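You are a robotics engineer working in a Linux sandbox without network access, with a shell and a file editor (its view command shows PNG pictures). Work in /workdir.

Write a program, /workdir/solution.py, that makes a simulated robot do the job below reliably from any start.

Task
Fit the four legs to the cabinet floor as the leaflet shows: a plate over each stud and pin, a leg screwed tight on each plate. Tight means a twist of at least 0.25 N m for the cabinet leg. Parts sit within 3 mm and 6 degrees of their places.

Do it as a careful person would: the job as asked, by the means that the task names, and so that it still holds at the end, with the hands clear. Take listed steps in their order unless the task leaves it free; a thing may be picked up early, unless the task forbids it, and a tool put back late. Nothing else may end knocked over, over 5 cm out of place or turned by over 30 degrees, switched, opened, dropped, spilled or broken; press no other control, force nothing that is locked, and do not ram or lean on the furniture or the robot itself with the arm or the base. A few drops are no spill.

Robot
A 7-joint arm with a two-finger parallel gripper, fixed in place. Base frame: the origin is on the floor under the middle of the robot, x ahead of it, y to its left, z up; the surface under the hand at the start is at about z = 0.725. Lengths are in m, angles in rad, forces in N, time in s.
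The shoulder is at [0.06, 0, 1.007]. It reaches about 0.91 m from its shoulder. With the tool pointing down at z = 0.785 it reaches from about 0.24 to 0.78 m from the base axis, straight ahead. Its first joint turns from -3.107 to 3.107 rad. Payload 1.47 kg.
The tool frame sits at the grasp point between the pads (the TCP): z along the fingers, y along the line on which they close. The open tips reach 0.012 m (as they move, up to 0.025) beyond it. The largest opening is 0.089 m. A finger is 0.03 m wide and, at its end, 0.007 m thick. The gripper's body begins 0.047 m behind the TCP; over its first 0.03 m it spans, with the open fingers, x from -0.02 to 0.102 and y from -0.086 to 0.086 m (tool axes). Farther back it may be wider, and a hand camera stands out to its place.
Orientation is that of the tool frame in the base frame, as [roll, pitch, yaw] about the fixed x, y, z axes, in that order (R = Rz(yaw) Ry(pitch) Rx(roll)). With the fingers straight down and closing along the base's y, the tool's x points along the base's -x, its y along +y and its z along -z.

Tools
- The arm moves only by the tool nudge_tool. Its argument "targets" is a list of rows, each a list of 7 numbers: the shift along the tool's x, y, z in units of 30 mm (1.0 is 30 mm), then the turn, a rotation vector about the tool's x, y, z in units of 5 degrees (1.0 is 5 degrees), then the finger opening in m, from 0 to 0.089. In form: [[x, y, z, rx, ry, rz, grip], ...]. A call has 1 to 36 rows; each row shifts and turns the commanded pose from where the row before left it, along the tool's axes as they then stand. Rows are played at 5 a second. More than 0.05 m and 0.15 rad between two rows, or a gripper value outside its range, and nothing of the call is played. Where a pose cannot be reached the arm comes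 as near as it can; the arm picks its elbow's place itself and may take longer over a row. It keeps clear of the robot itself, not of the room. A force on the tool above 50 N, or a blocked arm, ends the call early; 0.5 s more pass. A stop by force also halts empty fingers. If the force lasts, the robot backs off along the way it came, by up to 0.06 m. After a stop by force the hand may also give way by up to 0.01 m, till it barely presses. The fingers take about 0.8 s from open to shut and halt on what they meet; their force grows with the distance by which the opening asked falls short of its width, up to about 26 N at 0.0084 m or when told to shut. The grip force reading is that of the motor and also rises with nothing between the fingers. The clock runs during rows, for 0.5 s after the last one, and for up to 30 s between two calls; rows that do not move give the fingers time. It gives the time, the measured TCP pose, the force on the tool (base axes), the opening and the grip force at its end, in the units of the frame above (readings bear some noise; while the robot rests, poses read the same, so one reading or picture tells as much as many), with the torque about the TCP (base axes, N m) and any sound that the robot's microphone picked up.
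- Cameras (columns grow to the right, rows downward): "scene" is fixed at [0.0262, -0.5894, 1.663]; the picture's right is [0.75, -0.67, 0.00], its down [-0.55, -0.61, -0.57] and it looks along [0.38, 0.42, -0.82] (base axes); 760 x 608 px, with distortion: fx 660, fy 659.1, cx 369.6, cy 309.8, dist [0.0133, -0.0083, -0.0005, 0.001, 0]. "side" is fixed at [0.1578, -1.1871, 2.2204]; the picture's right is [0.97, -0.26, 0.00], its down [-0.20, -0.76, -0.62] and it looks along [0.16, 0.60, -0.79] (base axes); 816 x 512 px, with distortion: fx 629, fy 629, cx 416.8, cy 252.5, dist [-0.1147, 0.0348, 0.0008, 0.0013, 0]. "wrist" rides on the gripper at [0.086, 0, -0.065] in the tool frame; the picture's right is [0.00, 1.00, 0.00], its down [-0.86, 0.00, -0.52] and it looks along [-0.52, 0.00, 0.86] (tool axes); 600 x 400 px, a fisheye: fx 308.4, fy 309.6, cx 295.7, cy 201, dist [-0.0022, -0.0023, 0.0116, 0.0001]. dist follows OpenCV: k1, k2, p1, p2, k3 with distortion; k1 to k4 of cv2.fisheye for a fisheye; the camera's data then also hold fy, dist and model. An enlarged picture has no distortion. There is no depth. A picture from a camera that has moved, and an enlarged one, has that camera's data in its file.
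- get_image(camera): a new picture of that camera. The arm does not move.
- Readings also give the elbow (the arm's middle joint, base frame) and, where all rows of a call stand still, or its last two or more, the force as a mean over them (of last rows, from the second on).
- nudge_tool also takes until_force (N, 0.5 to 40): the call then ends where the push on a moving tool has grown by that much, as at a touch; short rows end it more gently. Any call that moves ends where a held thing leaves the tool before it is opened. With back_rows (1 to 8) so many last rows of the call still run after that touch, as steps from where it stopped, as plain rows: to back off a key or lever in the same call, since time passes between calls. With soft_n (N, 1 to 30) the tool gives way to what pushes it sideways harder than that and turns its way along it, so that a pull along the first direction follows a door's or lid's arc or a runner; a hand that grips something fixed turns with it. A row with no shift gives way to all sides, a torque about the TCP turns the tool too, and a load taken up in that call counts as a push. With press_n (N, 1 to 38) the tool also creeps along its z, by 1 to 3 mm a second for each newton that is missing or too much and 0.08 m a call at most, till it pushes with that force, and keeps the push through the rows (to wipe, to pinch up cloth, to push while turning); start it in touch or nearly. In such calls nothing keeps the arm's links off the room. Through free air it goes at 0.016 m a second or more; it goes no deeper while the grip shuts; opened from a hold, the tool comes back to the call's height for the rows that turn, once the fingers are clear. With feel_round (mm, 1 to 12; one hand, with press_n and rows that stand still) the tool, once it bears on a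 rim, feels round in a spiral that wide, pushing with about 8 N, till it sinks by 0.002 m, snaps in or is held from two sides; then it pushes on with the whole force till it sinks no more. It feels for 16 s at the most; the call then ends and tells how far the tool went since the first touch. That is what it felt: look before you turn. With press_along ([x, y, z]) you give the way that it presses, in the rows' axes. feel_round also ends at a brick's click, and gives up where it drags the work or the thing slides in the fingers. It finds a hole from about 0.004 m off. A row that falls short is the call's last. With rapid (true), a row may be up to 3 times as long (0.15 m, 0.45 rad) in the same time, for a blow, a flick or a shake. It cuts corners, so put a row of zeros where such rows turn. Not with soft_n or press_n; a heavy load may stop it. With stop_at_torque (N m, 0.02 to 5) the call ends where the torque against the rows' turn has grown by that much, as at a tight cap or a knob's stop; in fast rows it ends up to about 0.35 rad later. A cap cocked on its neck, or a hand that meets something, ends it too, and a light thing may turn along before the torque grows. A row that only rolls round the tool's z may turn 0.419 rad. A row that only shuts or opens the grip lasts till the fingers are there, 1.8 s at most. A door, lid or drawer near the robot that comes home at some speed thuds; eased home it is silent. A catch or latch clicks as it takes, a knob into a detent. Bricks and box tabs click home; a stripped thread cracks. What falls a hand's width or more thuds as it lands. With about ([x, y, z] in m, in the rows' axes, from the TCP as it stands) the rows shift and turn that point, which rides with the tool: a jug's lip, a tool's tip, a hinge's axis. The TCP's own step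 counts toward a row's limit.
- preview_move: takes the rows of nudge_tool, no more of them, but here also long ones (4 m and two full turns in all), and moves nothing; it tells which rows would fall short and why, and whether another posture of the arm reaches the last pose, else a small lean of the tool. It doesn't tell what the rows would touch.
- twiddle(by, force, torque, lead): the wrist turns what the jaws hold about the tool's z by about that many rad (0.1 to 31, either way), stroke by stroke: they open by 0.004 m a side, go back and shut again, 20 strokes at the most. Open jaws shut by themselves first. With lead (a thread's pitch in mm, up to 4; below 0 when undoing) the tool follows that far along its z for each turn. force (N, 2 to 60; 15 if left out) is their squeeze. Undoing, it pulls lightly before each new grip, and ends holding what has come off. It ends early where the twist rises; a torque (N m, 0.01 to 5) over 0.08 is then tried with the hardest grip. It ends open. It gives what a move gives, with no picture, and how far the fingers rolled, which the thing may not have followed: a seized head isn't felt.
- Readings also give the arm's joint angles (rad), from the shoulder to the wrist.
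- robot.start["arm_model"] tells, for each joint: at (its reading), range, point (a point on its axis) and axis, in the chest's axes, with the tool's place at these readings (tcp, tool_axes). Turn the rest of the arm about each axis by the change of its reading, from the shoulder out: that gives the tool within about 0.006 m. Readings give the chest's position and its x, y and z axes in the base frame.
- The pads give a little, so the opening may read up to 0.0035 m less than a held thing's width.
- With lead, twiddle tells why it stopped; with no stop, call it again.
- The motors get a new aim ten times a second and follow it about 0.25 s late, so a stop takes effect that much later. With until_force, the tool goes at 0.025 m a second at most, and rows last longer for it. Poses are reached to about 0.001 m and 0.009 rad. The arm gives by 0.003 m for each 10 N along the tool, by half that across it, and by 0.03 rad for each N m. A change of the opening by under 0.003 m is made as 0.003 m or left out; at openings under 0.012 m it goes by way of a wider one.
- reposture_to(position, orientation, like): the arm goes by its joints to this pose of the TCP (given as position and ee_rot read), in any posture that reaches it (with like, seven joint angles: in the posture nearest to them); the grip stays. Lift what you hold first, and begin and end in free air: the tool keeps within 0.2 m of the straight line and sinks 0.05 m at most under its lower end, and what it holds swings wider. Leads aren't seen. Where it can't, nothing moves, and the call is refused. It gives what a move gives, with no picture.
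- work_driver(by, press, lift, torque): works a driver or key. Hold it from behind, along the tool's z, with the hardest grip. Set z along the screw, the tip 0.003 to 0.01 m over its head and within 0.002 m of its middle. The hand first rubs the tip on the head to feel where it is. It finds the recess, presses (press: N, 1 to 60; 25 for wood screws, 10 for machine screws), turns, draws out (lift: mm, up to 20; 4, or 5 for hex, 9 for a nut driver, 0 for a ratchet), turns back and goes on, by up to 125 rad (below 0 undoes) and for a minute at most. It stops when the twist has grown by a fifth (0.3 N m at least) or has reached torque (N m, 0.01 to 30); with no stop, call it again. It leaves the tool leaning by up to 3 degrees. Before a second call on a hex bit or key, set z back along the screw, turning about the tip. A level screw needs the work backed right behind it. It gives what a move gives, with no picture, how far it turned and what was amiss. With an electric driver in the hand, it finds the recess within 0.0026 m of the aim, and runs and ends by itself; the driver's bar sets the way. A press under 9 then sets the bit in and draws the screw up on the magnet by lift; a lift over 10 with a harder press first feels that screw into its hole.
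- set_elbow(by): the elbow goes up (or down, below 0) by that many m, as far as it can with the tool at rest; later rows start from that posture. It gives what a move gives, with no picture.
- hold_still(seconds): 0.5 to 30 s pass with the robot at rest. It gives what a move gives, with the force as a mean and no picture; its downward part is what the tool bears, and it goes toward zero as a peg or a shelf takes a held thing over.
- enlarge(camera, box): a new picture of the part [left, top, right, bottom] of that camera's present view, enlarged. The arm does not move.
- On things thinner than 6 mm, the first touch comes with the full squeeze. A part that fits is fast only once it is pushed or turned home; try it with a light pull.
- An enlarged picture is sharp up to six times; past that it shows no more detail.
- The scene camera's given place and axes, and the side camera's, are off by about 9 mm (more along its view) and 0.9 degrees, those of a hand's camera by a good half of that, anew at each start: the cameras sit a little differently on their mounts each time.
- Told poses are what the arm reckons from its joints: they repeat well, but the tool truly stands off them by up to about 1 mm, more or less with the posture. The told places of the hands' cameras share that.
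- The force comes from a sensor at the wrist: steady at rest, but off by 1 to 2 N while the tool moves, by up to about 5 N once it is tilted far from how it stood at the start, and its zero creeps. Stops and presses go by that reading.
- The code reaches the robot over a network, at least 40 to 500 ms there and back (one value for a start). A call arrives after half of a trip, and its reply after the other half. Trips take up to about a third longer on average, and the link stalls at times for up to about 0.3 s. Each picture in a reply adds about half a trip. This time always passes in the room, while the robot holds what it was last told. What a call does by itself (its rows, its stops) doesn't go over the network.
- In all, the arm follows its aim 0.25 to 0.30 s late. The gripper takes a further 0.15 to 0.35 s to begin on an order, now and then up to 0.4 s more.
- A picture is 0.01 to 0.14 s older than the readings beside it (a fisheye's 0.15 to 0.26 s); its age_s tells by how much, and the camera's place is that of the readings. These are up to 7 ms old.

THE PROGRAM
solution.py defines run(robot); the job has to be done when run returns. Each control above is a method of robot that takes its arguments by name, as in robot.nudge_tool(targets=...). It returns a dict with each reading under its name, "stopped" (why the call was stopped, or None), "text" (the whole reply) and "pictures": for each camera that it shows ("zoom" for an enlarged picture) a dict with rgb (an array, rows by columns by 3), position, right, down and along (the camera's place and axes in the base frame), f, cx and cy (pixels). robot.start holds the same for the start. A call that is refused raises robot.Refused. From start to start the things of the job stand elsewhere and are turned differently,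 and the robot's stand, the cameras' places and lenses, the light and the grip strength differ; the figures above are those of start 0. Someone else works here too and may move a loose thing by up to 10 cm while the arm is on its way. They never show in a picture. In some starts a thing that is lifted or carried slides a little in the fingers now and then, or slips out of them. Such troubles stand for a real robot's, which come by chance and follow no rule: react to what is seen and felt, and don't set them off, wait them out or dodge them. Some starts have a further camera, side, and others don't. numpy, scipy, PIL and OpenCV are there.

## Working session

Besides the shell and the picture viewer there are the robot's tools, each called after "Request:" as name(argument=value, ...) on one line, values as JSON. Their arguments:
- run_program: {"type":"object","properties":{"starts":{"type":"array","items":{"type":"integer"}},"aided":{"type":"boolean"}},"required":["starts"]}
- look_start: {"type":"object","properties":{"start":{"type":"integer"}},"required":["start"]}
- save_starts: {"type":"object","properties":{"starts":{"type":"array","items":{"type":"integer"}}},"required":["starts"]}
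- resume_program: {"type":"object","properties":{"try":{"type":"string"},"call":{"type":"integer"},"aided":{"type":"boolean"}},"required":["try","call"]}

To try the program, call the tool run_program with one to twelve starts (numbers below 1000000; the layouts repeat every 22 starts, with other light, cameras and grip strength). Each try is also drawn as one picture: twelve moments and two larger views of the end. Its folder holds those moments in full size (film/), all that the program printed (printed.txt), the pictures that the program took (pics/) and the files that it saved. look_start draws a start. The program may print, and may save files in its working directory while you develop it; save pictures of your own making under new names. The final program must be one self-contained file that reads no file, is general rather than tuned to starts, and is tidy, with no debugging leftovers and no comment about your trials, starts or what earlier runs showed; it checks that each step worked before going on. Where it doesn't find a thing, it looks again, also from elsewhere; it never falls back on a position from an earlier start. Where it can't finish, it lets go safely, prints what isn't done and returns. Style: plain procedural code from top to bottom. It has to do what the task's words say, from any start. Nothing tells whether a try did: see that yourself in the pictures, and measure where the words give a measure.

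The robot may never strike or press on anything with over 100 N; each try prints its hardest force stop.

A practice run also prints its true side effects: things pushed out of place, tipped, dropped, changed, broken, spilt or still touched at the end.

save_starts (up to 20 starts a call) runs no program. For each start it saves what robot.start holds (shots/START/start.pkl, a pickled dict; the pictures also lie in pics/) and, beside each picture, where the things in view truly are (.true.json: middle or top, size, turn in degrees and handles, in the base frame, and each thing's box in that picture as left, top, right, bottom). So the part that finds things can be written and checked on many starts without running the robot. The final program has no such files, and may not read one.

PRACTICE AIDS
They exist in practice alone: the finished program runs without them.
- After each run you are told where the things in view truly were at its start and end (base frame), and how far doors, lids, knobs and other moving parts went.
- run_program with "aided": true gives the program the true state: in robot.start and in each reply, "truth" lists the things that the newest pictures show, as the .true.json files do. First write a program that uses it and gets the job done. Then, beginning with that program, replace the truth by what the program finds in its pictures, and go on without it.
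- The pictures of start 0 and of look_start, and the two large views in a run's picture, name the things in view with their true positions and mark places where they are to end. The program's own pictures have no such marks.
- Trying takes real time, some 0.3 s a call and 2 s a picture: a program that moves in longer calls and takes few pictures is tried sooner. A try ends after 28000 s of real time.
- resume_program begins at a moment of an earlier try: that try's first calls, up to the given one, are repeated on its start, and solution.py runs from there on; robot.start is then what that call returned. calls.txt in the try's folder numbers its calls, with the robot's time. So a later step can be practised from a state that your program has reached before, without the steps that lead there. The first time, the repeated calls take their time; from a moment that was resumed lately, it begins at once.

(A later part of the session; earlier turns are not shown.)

```bash
cd /workdir; cat dev/p5_*.py
```

```text
# ---------------------------------------------------------------- finding things

CELL = 0.0025
WHOLE_TABLE = np.array([[0.1, -0.8], [1.15, 0.8]])
LEVEL = np.array([0.01, 0.01, 0, 0, 0, 0.2])
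ANY_WAY = np.array([0.01, 0.01, 0.01, 0.2, 0.2, 0.2])


def ramp(values, start, end):
    return np.clip((values - start) / (end - start), 0, 1)


def likeness(view, kind):
    """How much each pixel looks like this kind of thing, judged against the table's wood."""
    if "likeness" not in view:
        grey = S["wood"] - view["tint"]
        wood = (view["free"] > 0) & (np.abs(grey - 0.04) < 0.16)
        light = view["shade"] - (np.median(view["shade"][wood]) if wood.any() else 5.0)
        view["likeness"] = {
            "plate": ramp(grey, 0.28, 0.38) * ramp(light, -0.85, -0.6) * ramp(light, 0.55, 0.35),
            "leg": ramp(grey, 0.17, 0.27) * ramp(light, -0.4, -0.65),
            "panel": ramp(grey, 0.03, 0.1) * ramp(grey, 0.28, 0.21) * ramp(light, -0.3, -0.1),
            "leaflet": ramp(grey, 0.21, 0.28) * ramp(light, 0.0, 0.2)}
    return view["likeness"][kind].astype(np.float32)


def map_points(area, height):
    return np.dstack(np.meshgrid(*(np.arange(*span, CELL) for span in area.T), [height], indexing="ij"))


def top_view(views, images, points):
    """The images thrown onto a map's points and blended, steep views counting most; and its coverage."""
    total, weight = 0, 1e-9
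    for view, image in zip(views, images):
        pixels = project(view, points)
        steep = np.maximum(unit_rows(view["eye"][0] - points)[..., 2], 0)
        share = sample(view["free"], pixels) * steep ** 6 * (steep > 0.35)
        total, weight = total + share * sample(image, pixels), weight + share
    return total / weight, weight > 1e-6


def stencil(solids, yaw, half):
    """The map cells round the origin that the solids cover when they are turned by yaw."""
    mask = np.zeros((2 * half + 1,) * 2, np.uint8)
    for solid in solids:
        cells = (solid @ turn(UP * yaw).T)[:, 1::-1] / CELL + half
        cv2.fillConvexPoly(mask, cv2.convexHull((cells * 16).astype(np.int32)), 1, shift=4)
    return mask


def peaks(scores, points, count):
    """The cells of the highest scores that lie well apart."""
    scores, cells = scores.copy(), []
    for _ in range(count):
        cells.append(np.unravel_index(scores.argmax(), scores.shape))
        scores[np.linalg.norm(points - points[cells[-1]], axis=2) < 0.035] = -1
    return cells


def matches(views, kind, points, solids, yaws, count, unknown=()):
    """The best places for the solids' footprint in the top view, as (score up to 1, pose)."""
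    image, known = top_view(views, [likeness(view, kind) for view in views], points)
    image = ((image - 0.5) * known).astype(np.float32)
    half = int(max(np.linalg.norm(solid[:, :2], axis=1).max() for solid in solids) / CELL) + 8
    best, which = np.full(image.shape, -1.0), np.zeros(image.shape)
    for yaw in yaws:
        inside = stencil(solids, yaw, half)
        around = cv2.dilate(inside, np.ones((11, 11), np.uint8)) - cv2.dilate(inside, np.ones((3, 3), np.uint8))
        around *= 1 - stencil(unknown, yaw, half)
        kernel = (inside / inside.sum() - around / around.sum()).astype(np.float32)
        score = cv2.filter2D(image, -1, kernel, borderType=cv2.BORDER_CONSTANT)
        which[score > best] = yaw
        best = np.maximum(best, score)
    return [(best[cell], (points[cell], turn(UP * which[cell]))) for cell in peaks(best, points, count)]


def learn_wood(views):
    """Note the table's tint in this light."""
    points = map_points(np.array([[0.3, -0.5], [0.8, 0.5]]), TABLE_HEIGHT)
    tint, known = top_view(views, [view["tint"] for view in views], points)
    S["wood"] = np.percentile(tint[known], 70)


def find_leaflet(views):
    """The middle of the leaflet's lower edge, x pointing behind it; None if it isn't seen."""
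    strip, rest = grid([0, 0.025], LEAFLET[0] * np.array([-0.5, 0.5]), [0]), grid([0.02, 0.1], [-0.3, 0.3], [0])
    score, pose = matches(views, "leaflet", map_points(WHOLE_TABLE, TABLE_HEIGHT), [strip],
                          np.arange(-1.2, 1.2, 0.03), 1, [rest])[0]
    return pose if score > 0.4 else None


def find_panel(views):
    """The middle of the panel's top, x along its length; None if it isn't seen."""
    score, pose = matches(views, "panel", map_points(WHOLE_TABLE, TABLE_HEIGHT + PANEL[2]), SHAPES["panel"][1],
                          np.arange(0, np.pi, 0.035), 1)[0]
    if score < 0.5:
        return None
    pose = fit(views, "panel", pose, LEVEL * (1, 1, 1, 1, 1, 0.2))[0]
    if "panel" in S and pose[1][:, 0] @ S["panel"][1][:, 0] < 0:
        pose = pose[0], pose[1] @ turn(UP * np.pi)
    return pose


def station(index):
    """Where a plate belongs: on its stud, the narrow end outward."""
    x, y = STUD_PLACES[index]
    return compose(S["panel"], (np.array([x, y, 0]), turn(UP * np.pi * (x < 0))))


def floor_at(point):
    """The height of the table or the panel under the point."""
    return TABLE_HEIGHT + PANEL[2] * (np.abs(to_local(S["panel"], point)[:2]) < PANEL[:2] / 2).all()


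def resting(kind, point, yaw, attitude="lying"):
    """The pose of a part that rests with its middle over the point."""
    tilt, height = (1.535, 0.0238) if attitude == "lying" else (0, LEG_LENGTH / 2)
    if kind == "plate":
        tilt, height = 0, PLATE_THICKNESS / 2
    axes = turn(UP * yaw) @ turn(Y * tilt)
    return np.r_[point[:2], floor_at(point) + height] - axes @ MIDDLE[kind], axes


def steepest(views, point, count):
    """The views that look most straight down on the point."""
    free = [view for view in views if sample(view["free"], project(view, point)[None, None])[0, 0]]
    return sorted(free, key=lambda view: unit(point - view["eye"][0])[2])[:count]


def judged(views, kind, pose, leeway=LEVEL, doubt=0.005):
    """A part fitted from this guess, with a score for its edges and its colour."""
    pose, found = fit(views, kind, pose, leeway, doubt)
    inside, around = [[]], [[]]
    for view in views:
        alike = np.maximum(likeness(view, kind), 0.7 * likeness(view, "leg") * (kind == "plate"))
        millimetre = view["f"] * 0.001 / np.linalg.norm(pose[0] - view["eye"][0])
        core, near, far = (cover(view, solids_of(kind, pose), int(np.ceil(width * millimetre))) & view["free"]
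                           for width in (0, 2, 8))
        inside.append(alike[core > 0])
        around.append(likeness(view, kind)[far > near])
    inside, around = (values.sum() / max(len(values), 1) for values in map(np.concatenate, (inside, around)))
    return dict(kind=kind, pose=pose, score=found * (inside - around))


def clear_of_fixtures(view):
    """The view without the leaflet and the fitted parts that might be taken for loose ones."""
    board = compose(S["leaflet"], (np.zeros(3), turn(Y * LEAFLET_LEAN)))
    sheet = to_world(board, grid([-0.003, 0.01], LEAFLET[0] * np.array([-0.51, 0.51]), [0, LEAFLET[1]]))
    view = dict(view, free=view["free"] & (1 - cover(view, [sheet], 0)))
    for kind, index in S["fitted"]:
        if open_stations(kind):
            view = behind(view, kind, seat(kind, index))
    return view


def seat(kind, index):
    """The pose of a plate or leg that is fitted to this station."""
    return shifted(station(index), UP * PLATE_THICKNESS * (kind == "leg"))


def lying_guesses(views, kind):
    """Poses in which a lying part would match the top view."""
    height = PLATE_THICKNESS if kind == "plate" else 0.024
    points = map_points(WHOLE_TABLE, TABLE_HEIGHT + height)
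    solids = solids_of(kind, resting(kind, np.zeros(3), 0.0))
    for score, (point, axes) in matches(views, kind, points, solids, np.arange(0, 2 * np.pi, np.pi / 12), 8):
        for view in steepest(views, point, 1) if score > 0.35 else []:
            ray = point - view["eye"][0]
            raised = point + ray * (floor_at(point) - TABLE_HEIGHT) / ray[2]
            yield from (resting(kind, raised, bearing(axes[:, 0]) + half_turn) for half_turn in (0, np.pi))


def standing_guesses(views):
    """Poses of upright legs at the places where something dark fills a leg's height."""
    images = [likeness(view, "leg") for view in views]
    maps = [map_points(WHOLE_TABLE, TABLE_HEIGHT + height) for height in (0.04, 0.065, 0.095)]
    filled = cv2.GaussianBlur(np.min([top_view(views, images, points)[0] for points in maps], 0), (0, 0), 4)
    spots = [maps[0][cell] for cell in peaks(filled, maps[0], 8) if filled[cell] > 0.3]
    return [resting("leg", spot, 0.0, "upright") for spot in spots]


def leg_on_stud(views, index):
    """Whether the views show a leg that stands on this station's stud."""
    guess = shifted(seat("leg", index), UP * THREAD_LENGTH / 2)
    seen = judged(steepest(views, middle("leg", guess), 2), "leg", guess, doubt=0.008)
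    return seen["score"] > 0.25 and gap(seen["pose"][0], guess[0]) < 0.012


def find_parts(views):
    """The loose plates and legs that the views show."""
    views = [clear_of_fixtures(view) for view in views]
    guesses = [(kind, pose) for kind in filter(open_stations, KINDS) for pose in lying_guesses(views, kind)]
    guesses += [("leg", pose) for pose in standing_guesses(views)]
    found = [judged(steepest(views, middle(kind, pose), 2), kind, pose, doubt=0.008) for kind, pose in guesses]
    parts = []
    for part in sorted(found, key=lambda part: -part["score"]):
        if part["score"] > 0.3 and all(gap(centre(part), centre(other)) > 0.035 for other in parts):
            parts.append(part)
    return parts


def stray_part(views, kind):
    """A guess at the strongest patch of this kind's colour that no known part accounts for, or None."""
    images = []
    for view in map(clear_of_fixtures, views):
        for part in S["loose"]:
            view = behind(view, part["kind"], part["pose"])
        images.append(likeness(view, kind) * view["free"])
    corners = S["table top"][:, 0]
    points = map_points(np.array([corners.min(0) - 0.03, corners.max(0) + 0.03]), TABLE_HEIGHT + 0.035)
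    image = cv2.GaussianBlur(top_view(views, images, points)[0], (0, 0), 7)
    cell = peaks(image, points, 1)[0]
    return dict(kind=kind, pose=resting(kind, points[cell], 0.0), score=0.0) if image[cell] > 0.25 else None


def patch_middle(views, kind, spot):
    """The point near the spot that lies in the middle of a patch of this kind's colour in each view."""
    def misfit(point):
        return np.r_[np.ravel([project(view, point) for view in views]) - pixels, 30 * (point - spot)]

    ball = 0.06 * Rotation.create_group("I").apply(unit(np.array([1.0, 2.0, 3.0])))
    for _ in range(3):
        patches = [cv2.moments(likeness(view, kind) ** 2 * (cover(view, [spot + ball], 0) & view["free"]))
                   for view in views]
        if min(patch["m00"] for patch in patches) > 100:
            pixels = [patch[moment] / patch["m00"] for patch in patches for moment in ("m10", "m01")]
            spot = least_squares(misfit, spot, x_scale=0.01).x
    return spot


def free_guesses(views, kind, spot):
    """Of all attitudes about the spot, those whose outlines best follow the coloured patch's border."""
    attitudes = Rotation.from_quat(np.random.default_rng(0).normal(size=(6000, 4))).as_matrix()
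    attitudes = attitudes[(attitudes[:, 2, 2] > 0) | (kind == "leg")]
    points = spot + (part_points(kind) - MIDDLE[kind]) @ attitudes.transpose(0, 2, 1)
    ways = ring(1, 0, 16)[:, :2]
    scores = -9.0 * (points[..., 2].min(1) < TABLE_HEIGHT - 0.01)
    for view in views:
        step = 0.003 * view["f"] / np.linalg.norm(spot - view["eye"][0])
        image = cv2.GaussianBlur(np.where(view["free"], likeness(view, kind), np.float32(0.5)), (0, 0), step)
        pixels = project(view, points)
        border = np.take_along_axis(pixels, (pixels @ ways.T).argmax(1)[..., None], 1)
        scores += (sample(image, border - step * ways) - sample(image, border + step * ways)).mean(1)
    return [(spot - axes @ MIDDLE[kind], axes) for axes in attitudes[np.argsort(-scores)[:12]]]


def leaning_guesses(kind, spot, yaw):
    """Poses of a part that lies either way along yaw and leans a little, or that stands upright."""
    leans = [0 * X, 0.3 * Y, -0.3 * Y] + [0.3 * X, -0.3 * X] * (kind == "plate")
    lying = [nudged(resting(kind, spot, yaw + half_turn), spot, np.r_[UP * lift, turn(UP * yaw) @ lean])
             for half_turn in (0, np.pi) for lean in leans for lift in (-0.002, 0.013)]
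    return lying + [resting(kind, spot, yaw, "upright")] * (kind == "leg")


def fit_any_way(views, part):
    """The part fitted at any attitude; level again if that is how it comes out."""
    def improved(best, guesses, doubt):
        fits = [judged(views, kind, pose, ANY_WAY, doubt) for pose in guesses]
        return max([best] + fits, key=lambda seen: seen["score"])

    kind, axis = part["kind"], 0 if part["kind"] == "plate" else 2
    guesses = [part["pose"]] + free_guesses(views, kind, patch_middle(views, kind, centre(part)))
    best = improved(dict(part, score=0.0), guesses, 0.008)
    best = improved(best, leaning_guesses(kind, centre(best), bearing(best["pose"][1][:, axis])), 0.008)
    best = improved(best, [best["pose"]], 0.003)
    level = resting(kind, centre(best), bearing(best["pose"][1][:, axis]), "upright" if is_upright(best) else "lying")
    if np.linalg.norm(level[0] - best["pose"][0]) < 0.003 and level[1][:, 2] @ best["pose"][1][:, 2] > 0.997:
        return judged(views, kind, level, doubt=0.002)
    return best
```

```bash
cd /workdir; cat dev/p6_*.py
```

```text
# ---------------------------------------------------------------- keeping clear

def outside(*excesses):
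    """Distance from a solid, given how far the points lie beyond each of its bounds."""
    excesses = np.array(excesses)
    return np.sqrt(np.sum(np.maximum(excesses, 0) ** 2, 0)) + np.minimum(excesses.max(0), 0)


def distance_to(kind, pose, points):
    x, y, z = to_local(pose, points).T

    def rod(radius, low, high, place=0.0):
        return outside(np.hypot(x - place, y) - radius, low - z, z - high)

    if kind == "plate":
        along = np.clip(x / 0.042 - 0.15, 0, 1)
        return rod(0.027 - 0.011 * along, 0, PLATE_THICKNESS, 0.042 * along)
    if kind == "leg":
        return np.min([rod(0.0225, 0, 0.01), rod(0.0175, 0, 0.08), rod(0.025, 0.08, LEG_LENGTH)], 0)
    if kind == "station":
        return np.minimum(rod(0.006, 0, STUD_HEIGHT), rod(0.005, 0, 0.011, PIN_OFFSET))
    if kind == "panel":
        return outside(np.abs(x) - PANEL[0] / 2, np.abs(y) - PANEL[1] / 2, z)
    before = z * np.sin(LEAFLET_LEAN) - x * np.cos(LEAFLET_LEAN)
    return outside(before, np.abs(y) - LEAFLET[0] / 2, z - LEAFLET[1] * np.cos(LEAFLET_LEAN)) - 0.008


def clearance(points, without=None):
    """How far each point is from the table, the wall and the known things but one."""
    flat = points.reshape(-1, 3)
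    room = flat[:, 2] - TABLE_HEIGHT
    if "leaflet" in S:
        room = np.min([room, S["leaflet"][0][0] + WALL_BEHIND_LEAFLET - flat[:, 0],
                       distance_to("leaflet", S["leaflet"], flat), distance_to("panel", S["panel"], flat)], 0)
        things = [("station", station(index)) for index in range(4)]
        things += [(kind, seat(kind, index)) for kind, index in S["fitted"]]
        things += [(part["kind"], part["pose"]) for part in S["loose"] if part is not without]
        for kind, pose in things:
            near = np.abs(flat - middle(kind, pose)).max(1) < 0.14
            room[near] = np.minimum(room[near], distance_to(kind, pose, flat[near]))
    return room.reshape(points.shape[:-1])


def hand_balls(opening):
    """The hand as rows of x, y, z and the room needed round that point, in the tool frame."""
    balls = [(x, side * (opening / 2 + out), fingertip(opening) - back, 0.0015 + 0.08 * back)
             for back in (0, 0.008, 0.016, 0.026, 0.04, 0.055, 0.07) for side in (-1, 1)
             for x in np.linspace(-0.015, 0.015, 5)
             for out in (0, np.interp(back, *FINGER_THICKNESS))]
    balls += [(0, y, -0.068, 0.028) for y in (-0.045, -0.02, 0.02, 0.045)]
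    balls += [(0, y, -0.105, 0.045) for y in (-0.02, 0.02)] + [(0, 0, z, 0.055) for z in (-0.15, -0.2, -0.25)]
    balls += [(0.086, 0, -0.068, 0.031), (0.055, 0, -0.09, 0.02), (-0.05, 0, -0.115, 0.037)]
    return np.array(balls)


def part_points(kind):
    if kind == "plate":
        return PLATE_SOLID[::2]
    profile = (0, 0.0225), (0, 0.01), (0.02, 0.018), (0.04, 0.018), (0.06, 0.018), (0.08, 0.025), (0.1, 0.025)
    return np.vstack([ring(radius, z, 12) for z, radius in profile])


def spare_room(poses, balls, without=None):
    """For each pose the least room left round the balls that ride on it."""
    points = np.array([to_world(pose, balls[:, :3]) for pose in poses])
    return (clearance(points, without) - balls[:, 3]).min(1)


def arm_room(joints):
    """For each posture the least room left round the forearm and the wrist."""
    places = forward(joints)[2]
    elbow, wrist, flange = places[:, 3:4], places[:, 5:6], places[:, 6:7]
    share = np.linspace(0, 1, 6)[:, None]
    points = np.concatenate([elbow + (wrist - elbow) * share, wrist + (flange - wrist) * share[1:3]], 1)
    return clearance(points).min(1) - 0.07


def route(goal, goal_joints):
    """The lowest clear way to the goal: up, across and down.  None if there is none.

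    To get round the leaflet the way may be drawn inward, spread wider or bent as the joints swing.
    """
    start, joints = S["aim"], np.array(S["reply"]["joint angles"])
    balls = hand_balls(max(S["reply"]["opening"], S["grip"]))
    if S["held"]:
        points = to_world(S["held"]["pose"], part_points(S["held"]["kind"]))
        balls = np.vstack([balls, np.c_[points, np.full(len(points), 0.002)]])
    at_start, wanted = np.minimum(0.012, spare_room([start, goal], balls) - 0.002)
    count = int(max(np.linalg.norm(goal[0] - start[0]) / 0.03, np.abs(goal_joints - joints).sum() / 0.25)) + 2
    shares = np.linspace(0, 1, count)[:, None]
    guesses = joints + (goal_joints - joints) * shares
    swung, turns = forward(guesses)[:2]
    turns[0], turns[-1] = start[1], goal[1]
    bulge = swung - swung[0] - (swung[-1] - swung[0]) * shares
    ends = np.array([start[0], goal[0]])
    heights = np.arange(ends[:, 2].min(), TABLE_HEIGHT + 0.45, 0.02)
    for height, inward, wider, bend in sorted(grid(heights, (0, 0.25, 0.35, 0.43), (0, 0.07), (0, 1)),
                                              key=lambda way: way @ (1, 0.25, 1, 0.1)):
        first, last = np.maximum(ends, (-np.inf, -np.inf, height)) + wider * np.sign(ends) * Y
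        across = first + (last - first) * shares + bend * bulge
        outward = (across - S["shoulder"]) * (1, 1, 0)
        across -= unit_rows(outward) * np.maximum(0, np.linalg.norm(outward, axis=1) + inward - 0.85)[:, None]
        corners = [start, *zip(across, turns), goal]
        away, *way = [line(before, after, 0.015) for before, after in zip(corners, corners[1:])]
        if spare_room(sum(way, []), balls).min() < wanted or spare_room(away, balls).min() < at_start - 0.004:
            continue
        found, reached = solve_joints(across, turns, guesses)
        reached[0] |= np.allclose(across[0], start[0])
        if reached.all() and np.abs(np.diff(found, axis=0)).max() < 0.6 and arm_room(found[1:]).min() > 0:
            return smoothed(corners, 0.03 if S["held"] else 0.045)
    return None


def smoothed(corners, step):
    """Rows through the corners, leaving out those that add nothing."""
    poses = [corners[0]]
    for corner in corners[1:]:
        if np.linalg.norm(corner[0] - poses[-1][0]) > 1e-5 or angle_between(corner[1], poses[-1][1]) > 1e-4:
            poses += line(poses[-1], corner, step)
    return poses[1:]


def travel(goal, joints=None):
    """Move through free air to the goal, arriving in a posture like the given one."""
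    if joints is None:
        joints = postures([goal])[0][0]
    joints, reached = solve_joints(goal[0][None], goal[1][None], joints[None])
    way = route(goal, joints[0]) if reached[0] else None
    if way is None:
        raise Mishap("there is no clear way")
    if way and not play(way):
        raise Mishap("the arm didn't get there")
    if abs(S["reply"]["joint angles"][2] - joints[0, 2]) > 0.4:
        call("set_elbow", by=0.2)


# ---------------------------------------------------------------- choosing grasps and places

PAD_DEPTH = 0.011
FOOT_GRIP = 0.0945
HOVER = 0.09


def points_down(axes):
    return axes[2, 2] < -0.45


def plate_grasps(pose):
    """Ways to take a plate, as (its pose, the tool's pose on it, width, cost, fit to mount with)."""
    swivels = [base + off for base in (0, 180) for off in (0, -10, 10, -20, 20, -30, 30)] + [90, 270]
    straight = [(0, 0, shallow) for shallow in (0, 0.004)]
    aslant = [(tilt, flip, 0) for tilt in (20, 32, 42, 52) for flip in (0, 180)]
    for swivel, (tilt, flip, shallow) in itertools.product(swivels, straight + aslant):
        lengthwise = swivel in (90, 270)
        width, along = (0.085, 0.0155) if lengthwise else (0.054, 0.0)
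        lean = np.radians(tilt)
        axes = turn(UP * np.radians(swivel + 180)) @ turn(-Y * lean) @ DOWN @ turn(UP * np.radians(flip))
        side = -np.sign(axes[2, 0]) if tilt else 0.0
        place = along * X - axes @ (side * 0.015 * min(1, tilt / 45), 0, fingertip(width))
        place[2] = 0.0025 + shallow + fingertip(width) * np.cos(lean) + 0.015 * np.sin(lean)
        cost = 0.02 * abs((swivel + 45) % 90 - 45) + 0.015 * tilt + 0.3 * bool(flip) + 1.5 * lengthwise + 400 * shallow
        yield pose, (place, axes), width, cost, tilt == 0 and abs(swivel) <= 10


def leg_grasps(pose):
    """Ways to take a leg: by its foot, from above or aslant, and by its body."""
    axis = pose[1][:, 2]
    upright = with_x_toward(axis, -UP) if abs(axis[2]) < 0.95 else pose[1]
    holds = [(FOOT_GRIP - PAD_DEPTH, 90, 0.05, 0)]
    holds += [(0.089, slant, 0.05, abs(slant - 45) / 30) for slant in (30, 37, 45, 55)]
    holds += [(0.04, slant, 0.035, 0.8 + abs(slant) / 60) for slant in (-45, -25, 0, 25, 45)]
    for (along, slant, width, cost), roll, flip, shallow in itertools.product(
            holds, np.arange(0, 360, 7.5), (0, 180), (0, 0.009)):
        if slant == 90 and (flip or shallow) or roll % 15 and (slant or abs(axis[2]) > 0.5):
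            continue
        rolled = pose[0], upright @ turn(UP * np.radians(roll))
        axes = turn(Y * np.radians(slant + 90)) @ turn(UP * np.radians(flip))
        world = rolled[1] @ axes
        if points_down(world) and abs(world[2, 1]) < 0.68:
            place = along * UP - (PAD_DEPTH + shallow) * axes[:, 2]
            yield (rolled, (place, axes), width,
                   cost + 2 * abs(world[2, 1]) + 0.6 * bool(flip) + 100 * shallow, slant == 90)


def usable_grasps(part, without):
    """The grasps of a part that are clear and within reach, best first."""
    options = list((plate_grasps if part["kind"] == "plate" else leg_grasps)(part["pose"]))
    grasps = []
    for width in {option[2] for option in options}:
        left = [option for option in options if option[2] == width]
        room = spare_room([compose(*option[:2]) for option in left], hand_balls(width), without)
        left = [option for option, spare in zip(left, room) if spare > 0]
        for play_room, extra in (0.024, 0.0), (0.014, 0.3), (0.008, 0.8):
            opening = min(width + play_room, WIDE_OPEN)
            if not left:
                break
            tools = [compose(*option[:2]) for option in left]
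            rooms = [spare_room([shifted(tool, UP * up) for tool in tools], hand_balls(opening), without)
                     for up in (0, 0.02, 0.05, HOVER)]
            room = np.min(rooms, 0)
            cramp = 30 * np.maximum(0, 0.03 - rooms[-1]) + 100 * np.maximum(0, 0.005 - room) * (part["kind"] == "leg")
            grasps += [dict(pose=pose, hold=hold, tool=tools[i], width=width, opening=opening, mounts=mounts,
                            cost=cost + extra + cramp[i])
                       for i, (pose, hold, _, cost, mounts) in enumerate(left) if room[i] > 0]
            left = [option for option, spare in zip(left, room) if spare <= 0]
    return within_reach(grasps, HOVER)


def within_reach(options, lift):
    """The options whose tool pose the arm can take and rise from, with their postures, best first."""
    if not options:
        return []
    joints, strain = postures([option["tool"] for option in options])
    positions, axes = (np.array(column) for column in zip(*(option["tool"] for option in options)))
    good = np.isfinite(strain) & solve_joints(positions + UP * lift, axes, joints)[1] & (arm_room(joints) > 0)
    effort = 0.06 * np.abs(joints - S["reply"]["joint angles"]).sum(1)
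    effort += 0.5 * min(4, max(0, S["failures"] - 1)) * np.random.default_rng(S["failures"]).random(len(options))
    options = [dict(option, joints=joints[i], cost=option["cost"] + strain[i] + effort[i])
               for i, option in enumerate(options) if good[i]]
    return sorted(options, key=lambda option: option["cost"])


def free_spots(part, without):
    """Places on the table or the panel with room for the part, the nearest first."""
    here = centre(part)
    spots = np.vstack([here, here + grid(*[np.arange(-0.45, 0.46, 0.03)] * 2, [0])])
    reach = np.linalg.norm(spots[:, :2] - S["shoulder"][:2], axis=1)
    on_table = np.array([cv2.pointPolygonTest(S["table top"], spot[:2].tolist(), True) > -0.005 for spot in spots])
    edge = (np.abs(to_local(S["panel"], spots)[:, :2]) - PANEL[:2] / 2).max(1)
    off_studs = np.min([np.hypot(*(spots - station(index)[0]).T[:2]) for index in range(4)], 0) > 0.1
    spots = spots[on_table & off_studs & (reach > 0.3) & (reach < 0.66) & (np.abs(edge) > 0.05)]
    spots[:, 2] = [floor_at(spot) + 0.045 for spot in spots]
    spots = spots[clearance(spots, without) > 0.0445]
    return spots[np.argsort([gap(spot, here) for spot in spots])]


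def places_for(part, grasp, attitude, without):
    """Ways to set the part down out of this grasp, best first."""
    kind, here = part["kind"], centre(part)
    spots = free_spots(part, without)
    spots = np.vstack([spots[:6], spots[6:66:4], spots[66::12]])
    options = [dict(pose=pose, tool=compose(pose, grasp["hold"]), cost=5 * gap(spot, here))
               for spot in spots for yaw in np.arange(0, 2 * np.pi, np.pi / 6)
               for pose in [resting(kind, spot, yaw, attitude)]]
    options = [option for option in options if points_down(option["tool"][1])]
    if not options:
        return []
    body = np.c_[part_points(kind), np.full(len(part_points(kind)), 0.012)]
    tools = [option["tool"] for option in options]
    room = np.min([spare_room([shifted(option["pose"], UP * 0.014) for option in options], body, without),
                   spare_room([shifted(tool, UP * 0.003) for tool in tools], hand_balls(grasp["width"] + 0.02), without)
                   - 0.003], 0)
    return within_reach([option for option, spare in zip(options, room) if spare > 0], 0.06)


def stations_for(part, grasp, without):
    """The open stations at which this grasp can mount the part, best first."""
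    kind = part["kind"]
    spins = [0.0] if kind == "plate" else np.arange(0, 2 * np.pi, np.pi / 4)
    options = [dict(kind=kind, station=index, pose=pose, tool=compose(pose, grasp["hold"]),
                    cost=5 * gap(pose[0], part["pose"][0]))
               for index in open_stations(kind) for spin in spins
               for pose in [compose(seat(kind, index), (np.zeros(3), turn(UP * spin)))]]
    balls = hand_balls(grasp["width"] + 0.02)
    options = [option for option in options if spare_room([option["tool"]], balls, without)[0] > -0.001]
    return [option for option in within_reach(options, 0.035)[:6] if side_view(option, without)]


def side_view(place, without=None):
    """A tool pose beside a station from which the camera sees the stud past the held part."""
    position, axes = place["tool"]
    for offset in (0.058, 0, 0), (0.04, 0.055, 0), (0.04, -0.055, 0), (0.01, 0.07, 0), (0.01, -0.07, 0):
        tool = position + UP * (0.045 if place["kind"] == "plate" else 0.035) - axes @ offset, axes
        if (solve_joints(tool[0][None], axes[None], place["joints"][None])[1][0]
                and spare_room([tool], hand_balls(0.06), without)[0] > 0.005):
            return tool
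    return None


def open_stations(kind):
    return [index for index in range(4) if (kind, index) not in S["fitted"]]


def plan_for(part, aims, without):
    """A grasp of the part and where to take it: to a station, or else to where it can be taken anew.

    aims lists the kinds of destination, the most wanted first.  The loose part named by without
    is no obstacle: it is the one being moved.
    """
    grasps = usable_grasps(part, without)
    for rank, aim in enumerate(aims):
        if aim == "station":
            suited = [grasp for grasp in grasps if grasp["mounts"]]
        else:
            at_rest = resting(part["kind"], X, 0, aim)[1]
            suited = [grasp for grasp in grasps if points_down(at_rest @ grasp["hold"][1])]
        for grasp in suited[:3]:
            places = stations_for(part, grasp, without) if aim == "station" else places_for(part, grasp, aim, without)
            for place in places[:3] + places[3:40:6]:
                if aim == "station" or plan_for(dict(part, pose=place["pose"]), aims[:rank], without):
                    return grasp, dict(place, aim=aim)
    return None


def plan_to_make_room(stuck):
    """A neighbour of a part that can't be taken, a grasp of it and a place farther off."""
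    def distance(part):
        return gap(centre(part), centre(stuck))

    for part in sorted(S["loose"], key=distance)[1:3]:
        for grasp in usable_grasps(part, part)[:3] if distance(part) < 0.22 else []:
            for place in places_for(part, grasp, "lying", part):
                if distance(dict(part, pose=place["pose"])) > 0.25:
                    return part, grasp, dict(place, aim="lying")
    return None
```

```bash
cd /workdir; cat dev/p7_*.py
```

```text
# ---------------------------------------------------------------- looking round

WELL_SEEN = 0.45
SURVEYS = [[(0.52, 0.47, azimuth) for azimuth in (0.8, 0.27, -0.27, -0.8)],
           [(0.38, 0.4, azimuth) for azimuth in (-0.9, -0.3, 0.3, 0.9)],
           [(0.68, 0.42, azimuth) for azimuth in (0.75, 0.45, -0.45, -0.75)]]


def try_travel(goal):
    try:
        travel(goal)
    except Mishap:
        return False
    return True


def survey_views(stops):
    views = []
    for reach, distance, azimuth in stops:
        spot = np.r_[S["shoulder"][:2], TABLE_HEIGHT] + reach * heading(azimuth)
        if try_travel(looking_at(spot, distance, azimuth, 0.545)):
            views.append(snapshot())
    return views


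def missing(kind):
    return len(open_stations(kind)) - sum(part["kind"] == kind for part in S["loose"])


def survey(views):
    """Find everything in the views; look from more places, then closer, till all parts are made out."""
    further = SURVEYS[1:]
    while not note_things(views) and further:
        views = views + survey_views(further.pop(0))
    for part in S["loose"]:
        if may_lean(part) or part["score"] < WELL_SEEN or S["failures"] > 3:
            look_closer(part)
    S["loose"] = [part for part in S["loose"] if part["score"] > 0]
    for kind in filter(missing, KINDS if views else ()):
        part = stray_part(views, kind)
        if part and look_closer(part):
            S["loose"].append(part)


def may_lean(part):
    """Whether the part is so near to something else that it may be propped up on it."""
    points = to_world(part["pose"], part_points(part["kind"]))
    points = np.vstack([points, (points + centre(part)) / 2])
    return clearance(points + 0.008 * UP, part).min() < 0.005


def look_closer(part):
    """Take two close-ups of a part and note how it lies.  False if they don't show it.

    A part that was only poorly seen before then loses its score.
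    """
    spot, views = centre(part), []
    for distance, yaw, lean in (0.24, 0, 0.3), (0.24, 0, 0.85), (0.3, 0.8, 0.9), (0.3, -0.8, 0.9), (0.3, 0, 0.545):
        if len(views) < 2 and try_travel(looking_at(spot, distance, bearing(spot - S["shoulder"]) + yaw, lean)):
            views.append(clear_of_fixtures(close_up(spot, 0.2)))
    if len(views) < 2:
        return False
    seen = fit_any_way(views, part)
    if seen["score"] > 0.33:
        part.update(seen)
    elif part["score"] < WELL_SEEN:
        part["score"] = 0.0
    return seen["score"] > 0.33


def find_fixtures(views):
    if not views:
        return False
    if "wood" not in S:
        learn_wood(views)
    panel, leaflet = find_panel(views), find_leaflet(views)
    if panel is None or leaflet is None:
        return False
    S.update(panel=panel, leaflet=leaflet)
    return True


def note_things(views):
    """Keep the best seen parts, as many as are left to fit.  True if all of them are well seen.

    A leg that stands on a stud only needs tightening.
    """
    if not find_fixtures(views):
        return False
    for index in open_stations("leg"):
        if ("plate", index) in S["fitted"] and leg_on_stud(views, index):
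            note_started(index)
    S["loose"] = []
    for part in find_parts(views):
        if missing(part["kind"]) > 0:
            S["loose"].append(part)
    note_table_top()
    return not any(map(missing, KINDS)) and all(part["score"] > WELL_SEEN for part in S["loose"])


def note_started(index):
    S["fitted"].append(("leg", index))
    S["slack"].append(index)


def note_table_top():
    """Keep the stretch between the things as they were first found: it is surely table."""
    if "table top" not in S:
        points = [centre(part) for part in S["loose"] if part["score"] > WELL_SEEN]
        points += list(to_world(S["panel"], SHAPES["panel"][1][0]))
        S["table top"] = cv2.convexHull(np.float32(points)[:, :2].copy())


def see_station(view, guess, reach):
    """The bare stud and pin near the guess; None if they aren't there."""
    pose, found = fit([view], "station", slide_to_edges(view, "station", guess, reach),
                      LEVEL * (1, 1, 1, 1, 1, 0.25) + 0.5 * reach * np.r_[UP, 0, 0, 0] * (not S["mount"].any()), 0.001)
    return pose if found > 0.45 else None


def calibrate(index):
    """Look at one stud and pin from several sides to learn how the camera sits on the hand."""
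    guess = station(index)
    outward = bearing(guess[0] - S["shoulder"])
    views, poses = [], []
    for distance, yaw, lean, aside in ((0.25, 0, 0.4, 0), (0.19, 0, 0, 0.07), (0.19, 0, 0, -0.07),
                                       (0.19, -1.9, 0, 0), (0.19, -0.6, 0.35, 0), (0.19, 1.9, 0, 0)):
        spot = middle("station", guess)
        tool = looking_at(spot, distance, outward + yaw, lean)
        travel(shifted(tool, aside * tool[1][:, 1]))
        view = close_up(spot, 0.11)
        pose = see_station(view, guess, 0.025)
        if pose is not None:
            views.append(view)
            poses.append(pose)
    if len(views) < 5:
        return False
    for _ in range(2):
        pose, misfit = solve_mount(views, poses)
        views = [mounted(view) for view in views]
        poses = [fit([view], "station", pose, LEVEL + 0.005 * np.r_[UP, 0, 0, 0], 0.001)[0] for view in views]
    if misfit > 0.0016:
        S["mount"] = np.zeros(6)
    return S["mount"].any()


def get_to_know_the_table():
    """Find everything and calibrate the camera.  False if that fails."""
    for stops in SURVEYS + SURVEYS:
        views = survey_views(stops)
        if not find_fixtures(views):
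            continue
        S["loose"] = find_parts(views)
        for index in sorted(range(4), key=lambda index: abs(gap(station(index)[0], S["shoulder"]) - 0.45))[:2]:
            try:
                if calibrate(index):
                    survey([mounted(view) for view in views])
                    return True
            except Mishap:
                get_clear()
    return False


# ---------------------------------------------------------------- taking and setting down

def let_go(opening):
    S["held"] = None
    set_grip(opening)


def look_at_part(part):
    """The part as it lies now, seen from where the hand hovers; None if it has been moved."""
    view = clear_of_fixtures(snapshot())
    seen = judged([view], part["kind"], part["pose"], doubt=0.006)
    return seen if gap(centre(seen), centre(part)) < 0.012 and seen["score"] > WELL_SEEN else None


def reach_round(tool):
    """Lower the open fingers to the pose."""
    move(shifted(tool, UP * 0.06))
    if feel_to(shifted(tool, UP * 0.012), 7, 0.005) > 0.006 or abs(feel_to(tool, 7, 0.003)) > 0.0035:
        raise Mishap("the fingers met something")


def take(part, grasp):
    """Hover over the part, look once more, grip it and lift it."""
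    S["grip"] = grasp["opening"]
    travel(shifted(grasp["tool"], UP * HOVER), grasp["joints"])
    seen = look_at_part(part)
    if seen is None:
        raise Mishap(f"a {part['kind']} isn't where it was")
    pose = compose(compose(seen["pose"], inverse(part["pose"])), grasp["pose"])
    if is_upright(part):
        pose = seen["pose"][0], grasp["pose"][1]
    reach_round(compose(pose, grasp["hold"]))
    if not -0.004 < set_grip(0) - grasp["width"] < 0.007:
        let_go(grasp["opening"])
        raise Mishap(f"the fingers missed the {part['kind']}")
    S["loose"] = [other for other in S["loose"] if other is not part]
    S["held"] = dict(kind=part["kind"], pose=compose(inverse(measured()), pose), width=grasp["width"])
    rise(0.06)


def look_in_hand():
    """Measure how the held part sits between the fingers.  False if it can't be made out."""
    kind, last = S["held"]["kind"], S["held"]["pose"]
    view = close_up(to_world(measured(), middle(kind, last)), 0.13)
    local = dict(view, eye=compose(inverse(view["tool"]), view["eye"]))
    leeway = np.array([0.01, 0.001, 0.01, 0.05, 0.3, 0.1])
    last = shifted(last, -HELD_SIGHT_OFFSET)
    pose, found = fit([local], kind, last, leeway, 0.002)
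    if found < 0.6:
        slides = grid((-0.008, 0, 0.008), [0], (-0.006, 0, 0.006), [0], (-0.3, -0.15, 0, 0.15, 0.3), [0])
        fits = [fit([local], kind, nudged(last, PAD_DEPTH * UP, slide), leeway, 0.004) for slide in slides]
        pose, found = max(fits, key=lambda result: result[1])
    if found > 0.45:
        S["held"]["pose"] = shifted(pose, HELD_SIGHT_OFFSET)
    return found > 0.45


def tool_for(pose):
    """The tool pose that brings the held part to this pose; a leg may be rolled as it comes."""
    held = S["held"]["pose"]
    if S["held"]["kind"] == "leg":
        pose = pose[0], aligned(S["aim"][1] @ held[1], pose[1][:, 2])
    return compose(pose, inverse(held))


def set_down(place):
    """Carry the held part to a free place and leave it there."""
    kind, width = S["held"]["kind"], S["held"]["width"]
    travel(shifted(place["tool"], UP * 0.06), place["joints"])
    look_in_hand()
    tool = tool_for(place["pose"])
    move(shifted(tool, UP * 0.06))
    if (feel_to(shifted(tool, UP * 0.008), 6, 0.005) > 0.006
            or feel_to(shifted(tool, -UP * 0.008), 3, 0.001) > 0.016):
        raise Mishap(f"the {kind} met something above the table")
    let_go(width + 0.02)
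    S["loose"].append(dict(kind=kind, pose=place["pose"], score=1.0))
    rise(HOVER)


# ---------------------------------------------------------------- mounting

def see_seat(kind, index):
    """Where exactly the held part belongs at this station."""
    guess = station(index)
    view = close_up(middle("station", guess), 0.12)
    view = behind(view, kind, compose(view["tool"], S["held"]["pose"]))
    if kind == "plate":
        pose = see_station(view, guess, 0.014)
    else:
        plate = judged([view], "plate", slide_to_edges(view, "plate", guess, 0.014), doubt=0.002)
        pose, found = fit([view], "stud", plate["pose"], LEVEL * (0.1, 0.1, 0, 0, 0, 0), 0.0008)
        pose = pose if plate["score"] > 0.4 and found > 0.4 else None
    if pose is None:
        raise Mishap(f"the place for the {kind} doesn't look as it should")
    S["panel"] = shifted(S["panel"], pose[0] - guess[0])
    return shifted(pose, UP * PLATE_THICKNESS * (kind == "leg"))


def sits_well():
    """Whether the held part can be mounted as it sits between the fingers."""
    place, axes = S["held"]["pose"]
    if S["held"]["kind"] == "plate":
        return axes[2, 2] < -0.95 and 0.016 < place[2] < 0.038
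    foot = place + LEG_LENGTH * axes[:, 2]
    return axes[2, 2] < -0.97 and abs(foot[0]) < 0.015 and foot[2] < 0.015


def centre_over(pose, height):
    """Bring the held part to this height over the pose, till the readings show it centred."""
    tool = tool_for(pose)
    for drop in np.linspace(0.003, 0, 7):
        move(shifted(tool, UP * (height + drop)), 0.01)
        if gap(compose(measured(), S["held"]["pose"])[0], pose[0]) < 0.0005:
            return


def is_caught():
    """Pull lightly at the held leg: its thread holds it once it has caught."""
    return feel_to(shifted(S["aim"], UP * 0.008), 3, 0.0007) < -0.004


def slip_on(place):
    """Put the held part over the stud and lower it as far as it goes."""
    kind, index = S["held"]["kind"], place["station"]
    stud = STUD_HEIGHT - PLATE_THICKNESS * (kind == "leg")
    beside = side_view(place)
    if beside is None:
        raise Mishap("there is no room to look at the stud")
    travel(beside, place["joints"])
    for aside in [0 * X] + [0.0014 * heading(np.radians(angle)) for angle in (180, 0, 120, 300, 240, 60)]:
        pose = shifted(see_seat(kind, index), beside[1] @ aside * (1, 1, 0))
        move(shifted(tool_for(pose), UP * (stud + 0.018)))
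        if not (look_in_hand() and sits_well()):
            raise Mishap(f"the {kind} sits badly in the fingers")
        move(shifted(tool_for(pose), UP * (stud + 0.012)))
        centre_over(pose, stud + 0.003)
        tool = tool_for(pose)
        left = feel_to(shifted(tool, -UP * 0.004), 7, 0.001) - 0.004
        if is_caught() if kind == "leg" else left < 0.0045:
            return
        move(shifted(tool, UP * (stud + 0.018)), 0.005)
        look_in_hand()
        move(beside)
    raise Mishap(f"the {kind} didn't go over the stud")


def see_fitted(kind, index):
    """The pose of the part on this station's stud; None if none is seen there."""
    guess = seat(kind, index)
    view = close_up(middle(kind, guess), 0.16)
    if kind == "leg":
        seen = judged([view], kind, shifted(guess, UP * 0.002), ANY_WAY * (1, 1, 1, 0, 0, 0), 0.004)
        return seen["pose"] if seen["score"] > 0.35 and gap(seen["pose"][0], guess[0]) < 0.012 else None
    seen = judged([view], kind, guess, ANY_WAY, 0.002)
    stud, found = fit([view], "stud", seen["pose"], LEVEL * (0.1, 0.1, 0, 0, 0, 0), 0.001)
    return seen["pose"] if seen["score"] > 0.4 and found > 0.4 and gap(stud[0], seen["pose"][0]) < 0.0015 else None


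def check_seated(kind, index):
    """Lift the hand off the part and look whether it sits right down in its place."""
    rise(0.05)
    move(shifted(S["aim"], -0.035 * S["aim"][1][:, 0] * (kind == "leg")))
    pose, wanted = see_fitted(kind, index), seat(kind, index)
    if pose is None or pose[0][2] > wanted[0][2] + 0.0025 or angle_between(pose[1], wanted[1]) > 0.07:
        raise Mishap(f"the {kind} doesn't sit right")
    S["failures"] = 0
    print(f"A {kind} is fitted at corner {index + 1}.")


def screw_tight(index):
    """Turn the leg between the open fingers down its thread till it turns no more at the torque."""
    for _ in range(6):
        reply = call("twiddle", by=31, force=25, torque=TORQUE, lead=THREAD_PITCH_MM)
        S["grip"] = min(reply["opening"], WIDE_OPEN)
        if "rose to the torque" in (reply["stopped"] or "") and reply["fingers rolled"] < 0.5:
            check_seated("leg", index)
            S["slack"].remove(index)
            return
    raise Mishap("the leg doesn't get tight")


def mount(place):
    """Fit the held part to its station and check that it sits."""
    held, index = S["held"], place["station"]
    slip_on(place)
    let_go(held["width"] + 0.02)
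    if held["kind"] == "plate":
        check_seated("plate", index)
        S["fitted"].append(("plate", index))
        return
    note_started(index)
    bore = compose(measured(), held["pose"])[0]
    for _ in range(2):
        move((bore + UP * FOOT_GRIP, aligned(S["aim"][1], -UP)), 0.005)
    screw_tight(index)


def return_to_leg(index):
    """Bring the open fingers back round a leg that stands on its stud, and tighten it."""
    foot = seat("leg", index)[0] + UP * FOOT_GRIP
    spins = np.arange(0, 2 * np.pi, np.pi / 4)
    options = within_reach([dict(tool=(foot, turn(UP * spin) @ DOWN), cost=0) for spin in spins], HOVER)
    if not options:
        raise Mishap("the leg is out of reach")
    S["grip"], (foot, axes) = 0.074, options[0]["tool"]
    travel((foot + UP * 0.055 - 0.035 * axes[:, 0], axes), options[0]["joints"])
    pose = see_fitted("leg", index)
    if pose is None:
        S["slack"].remove(index)
        S["fitted"].remove(("leg", index))
        raise Mishap("the leg isn't on its stud")
    reach_round((pose[0] + UP * FOOT_GRIP, axes))
    screw_tight(index)


# ---------------------------------------------------------------- the job

def next_move(kind):
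    """The part to handle now, with its grasp and its destination."""
    def urgency(part):
        return not is_upright(part), min(gap(centre(part), station(index)[0]) for index in range(4))

    aims = ("station", "lying") if kind == "plate" else ("station", "upright", "lying")
    parts = sorted((part for part in S["loose"] if part["kind"] == kind), key=urgency)
    first = S["failures"] // 3 % max(1, len(parts))
    for part in parts[first:] + parts[:first]:
        plan = plan_for(part, aims, part)
        if plan:
            return part, *plan
    for plan in filter(None, map(plan_to_make_room, parts)):
        return plan
    raise Mishap(f"no {kind} can be seen and taken")


def put_back():
    """Leave the held part on a free place."""
    kind, pose, width = (S["held"][key] for key in ("kind", "pose", "width"))
    part = dict(kind=kind, pose=compose(measured(), pose))
    if kind == "leg" and not is_upright(part):
        pose = pose[0], with_x_toward(pose[1][:, 2], UP)
    grasp = dict(hold=inverse(pose), width=width)
    for place in places_for(part, grasp, "upright" if is_upright(part) else "lying", None)[:60:15]:
        try:
            return set_down(place)
        except Mishap:
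            if not S["held"]:
                return
            rise(0.06)
    feel_to(shifted(S["aim"], -UP * 0.2), 4, 0.003)
    let_go(width + 0.02)


def get_clear():
    """Free the hand and lift it off the work."""
    for _ in range(3):
        try:
            if S["held"]:
                rise(0.03)
                put_back()
            if S["grip"] == 0:
                set_grip(S["reply"]["opening"] + 0.016)
            rise(np.clip(TABLE_HEIGHT + 0.22 - S["aim"][0][2], 0.0, 0.15))
            set_grip(WIDE_OPEN)
            return
        except Mishap:
            continue


def next_step():
    """Tighten a leg that was left slack, or else move or fit one part, plates before legs."""
    if S["slack"]:
        return_to_leg(S["slack"][0])
        return
    part, grasp, place = next_move("plate" if open_stations("plate") else "leg")
    take(part, grasp)
    if place["aim"] == "station":
        mount(place)
    else:
        set_down(place)


def left_to_do():
    return ([f"corner {index + 1} has no {kind}" for kind in KINDS for index in open_stations(kind)]
            + [f"the leg at corner {index + 1} isn't known to be tight" for index in S["slack"]])


def work():
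    """Go on till all is fitted; after a mishap get clear and look round first."""
    upset = False
    for _ in range(80):
        if not left_to_do() or S["failures"] > 12:
            return
        try:
            if upset:
                get_clear()
                survey(survey_views(SURVEYS[0]))
            next_step()
            upset = False
        except Mishap as mishap:
            print(f"Trouble: {mishap}.")
            S["failures"] += 1
            upset = True


def run(robot):
    S.clear()
    S.update(robot=robot, reply=robot.start, grip=WIDE_OPEN, mount=np.zeros(6), held=None,
             loose=[], fitted=[], slack=[], failures=0)
    S["aim"] = measured()
    read_arm(robot.start)
    try:
        if get_to_know_the_table():
            work()
    finally:
        get_clear()
        print("Not done: " + "; ".join(left_to_do()) + "." if left_to_do() else "All four legs are fitted and tight.")
```

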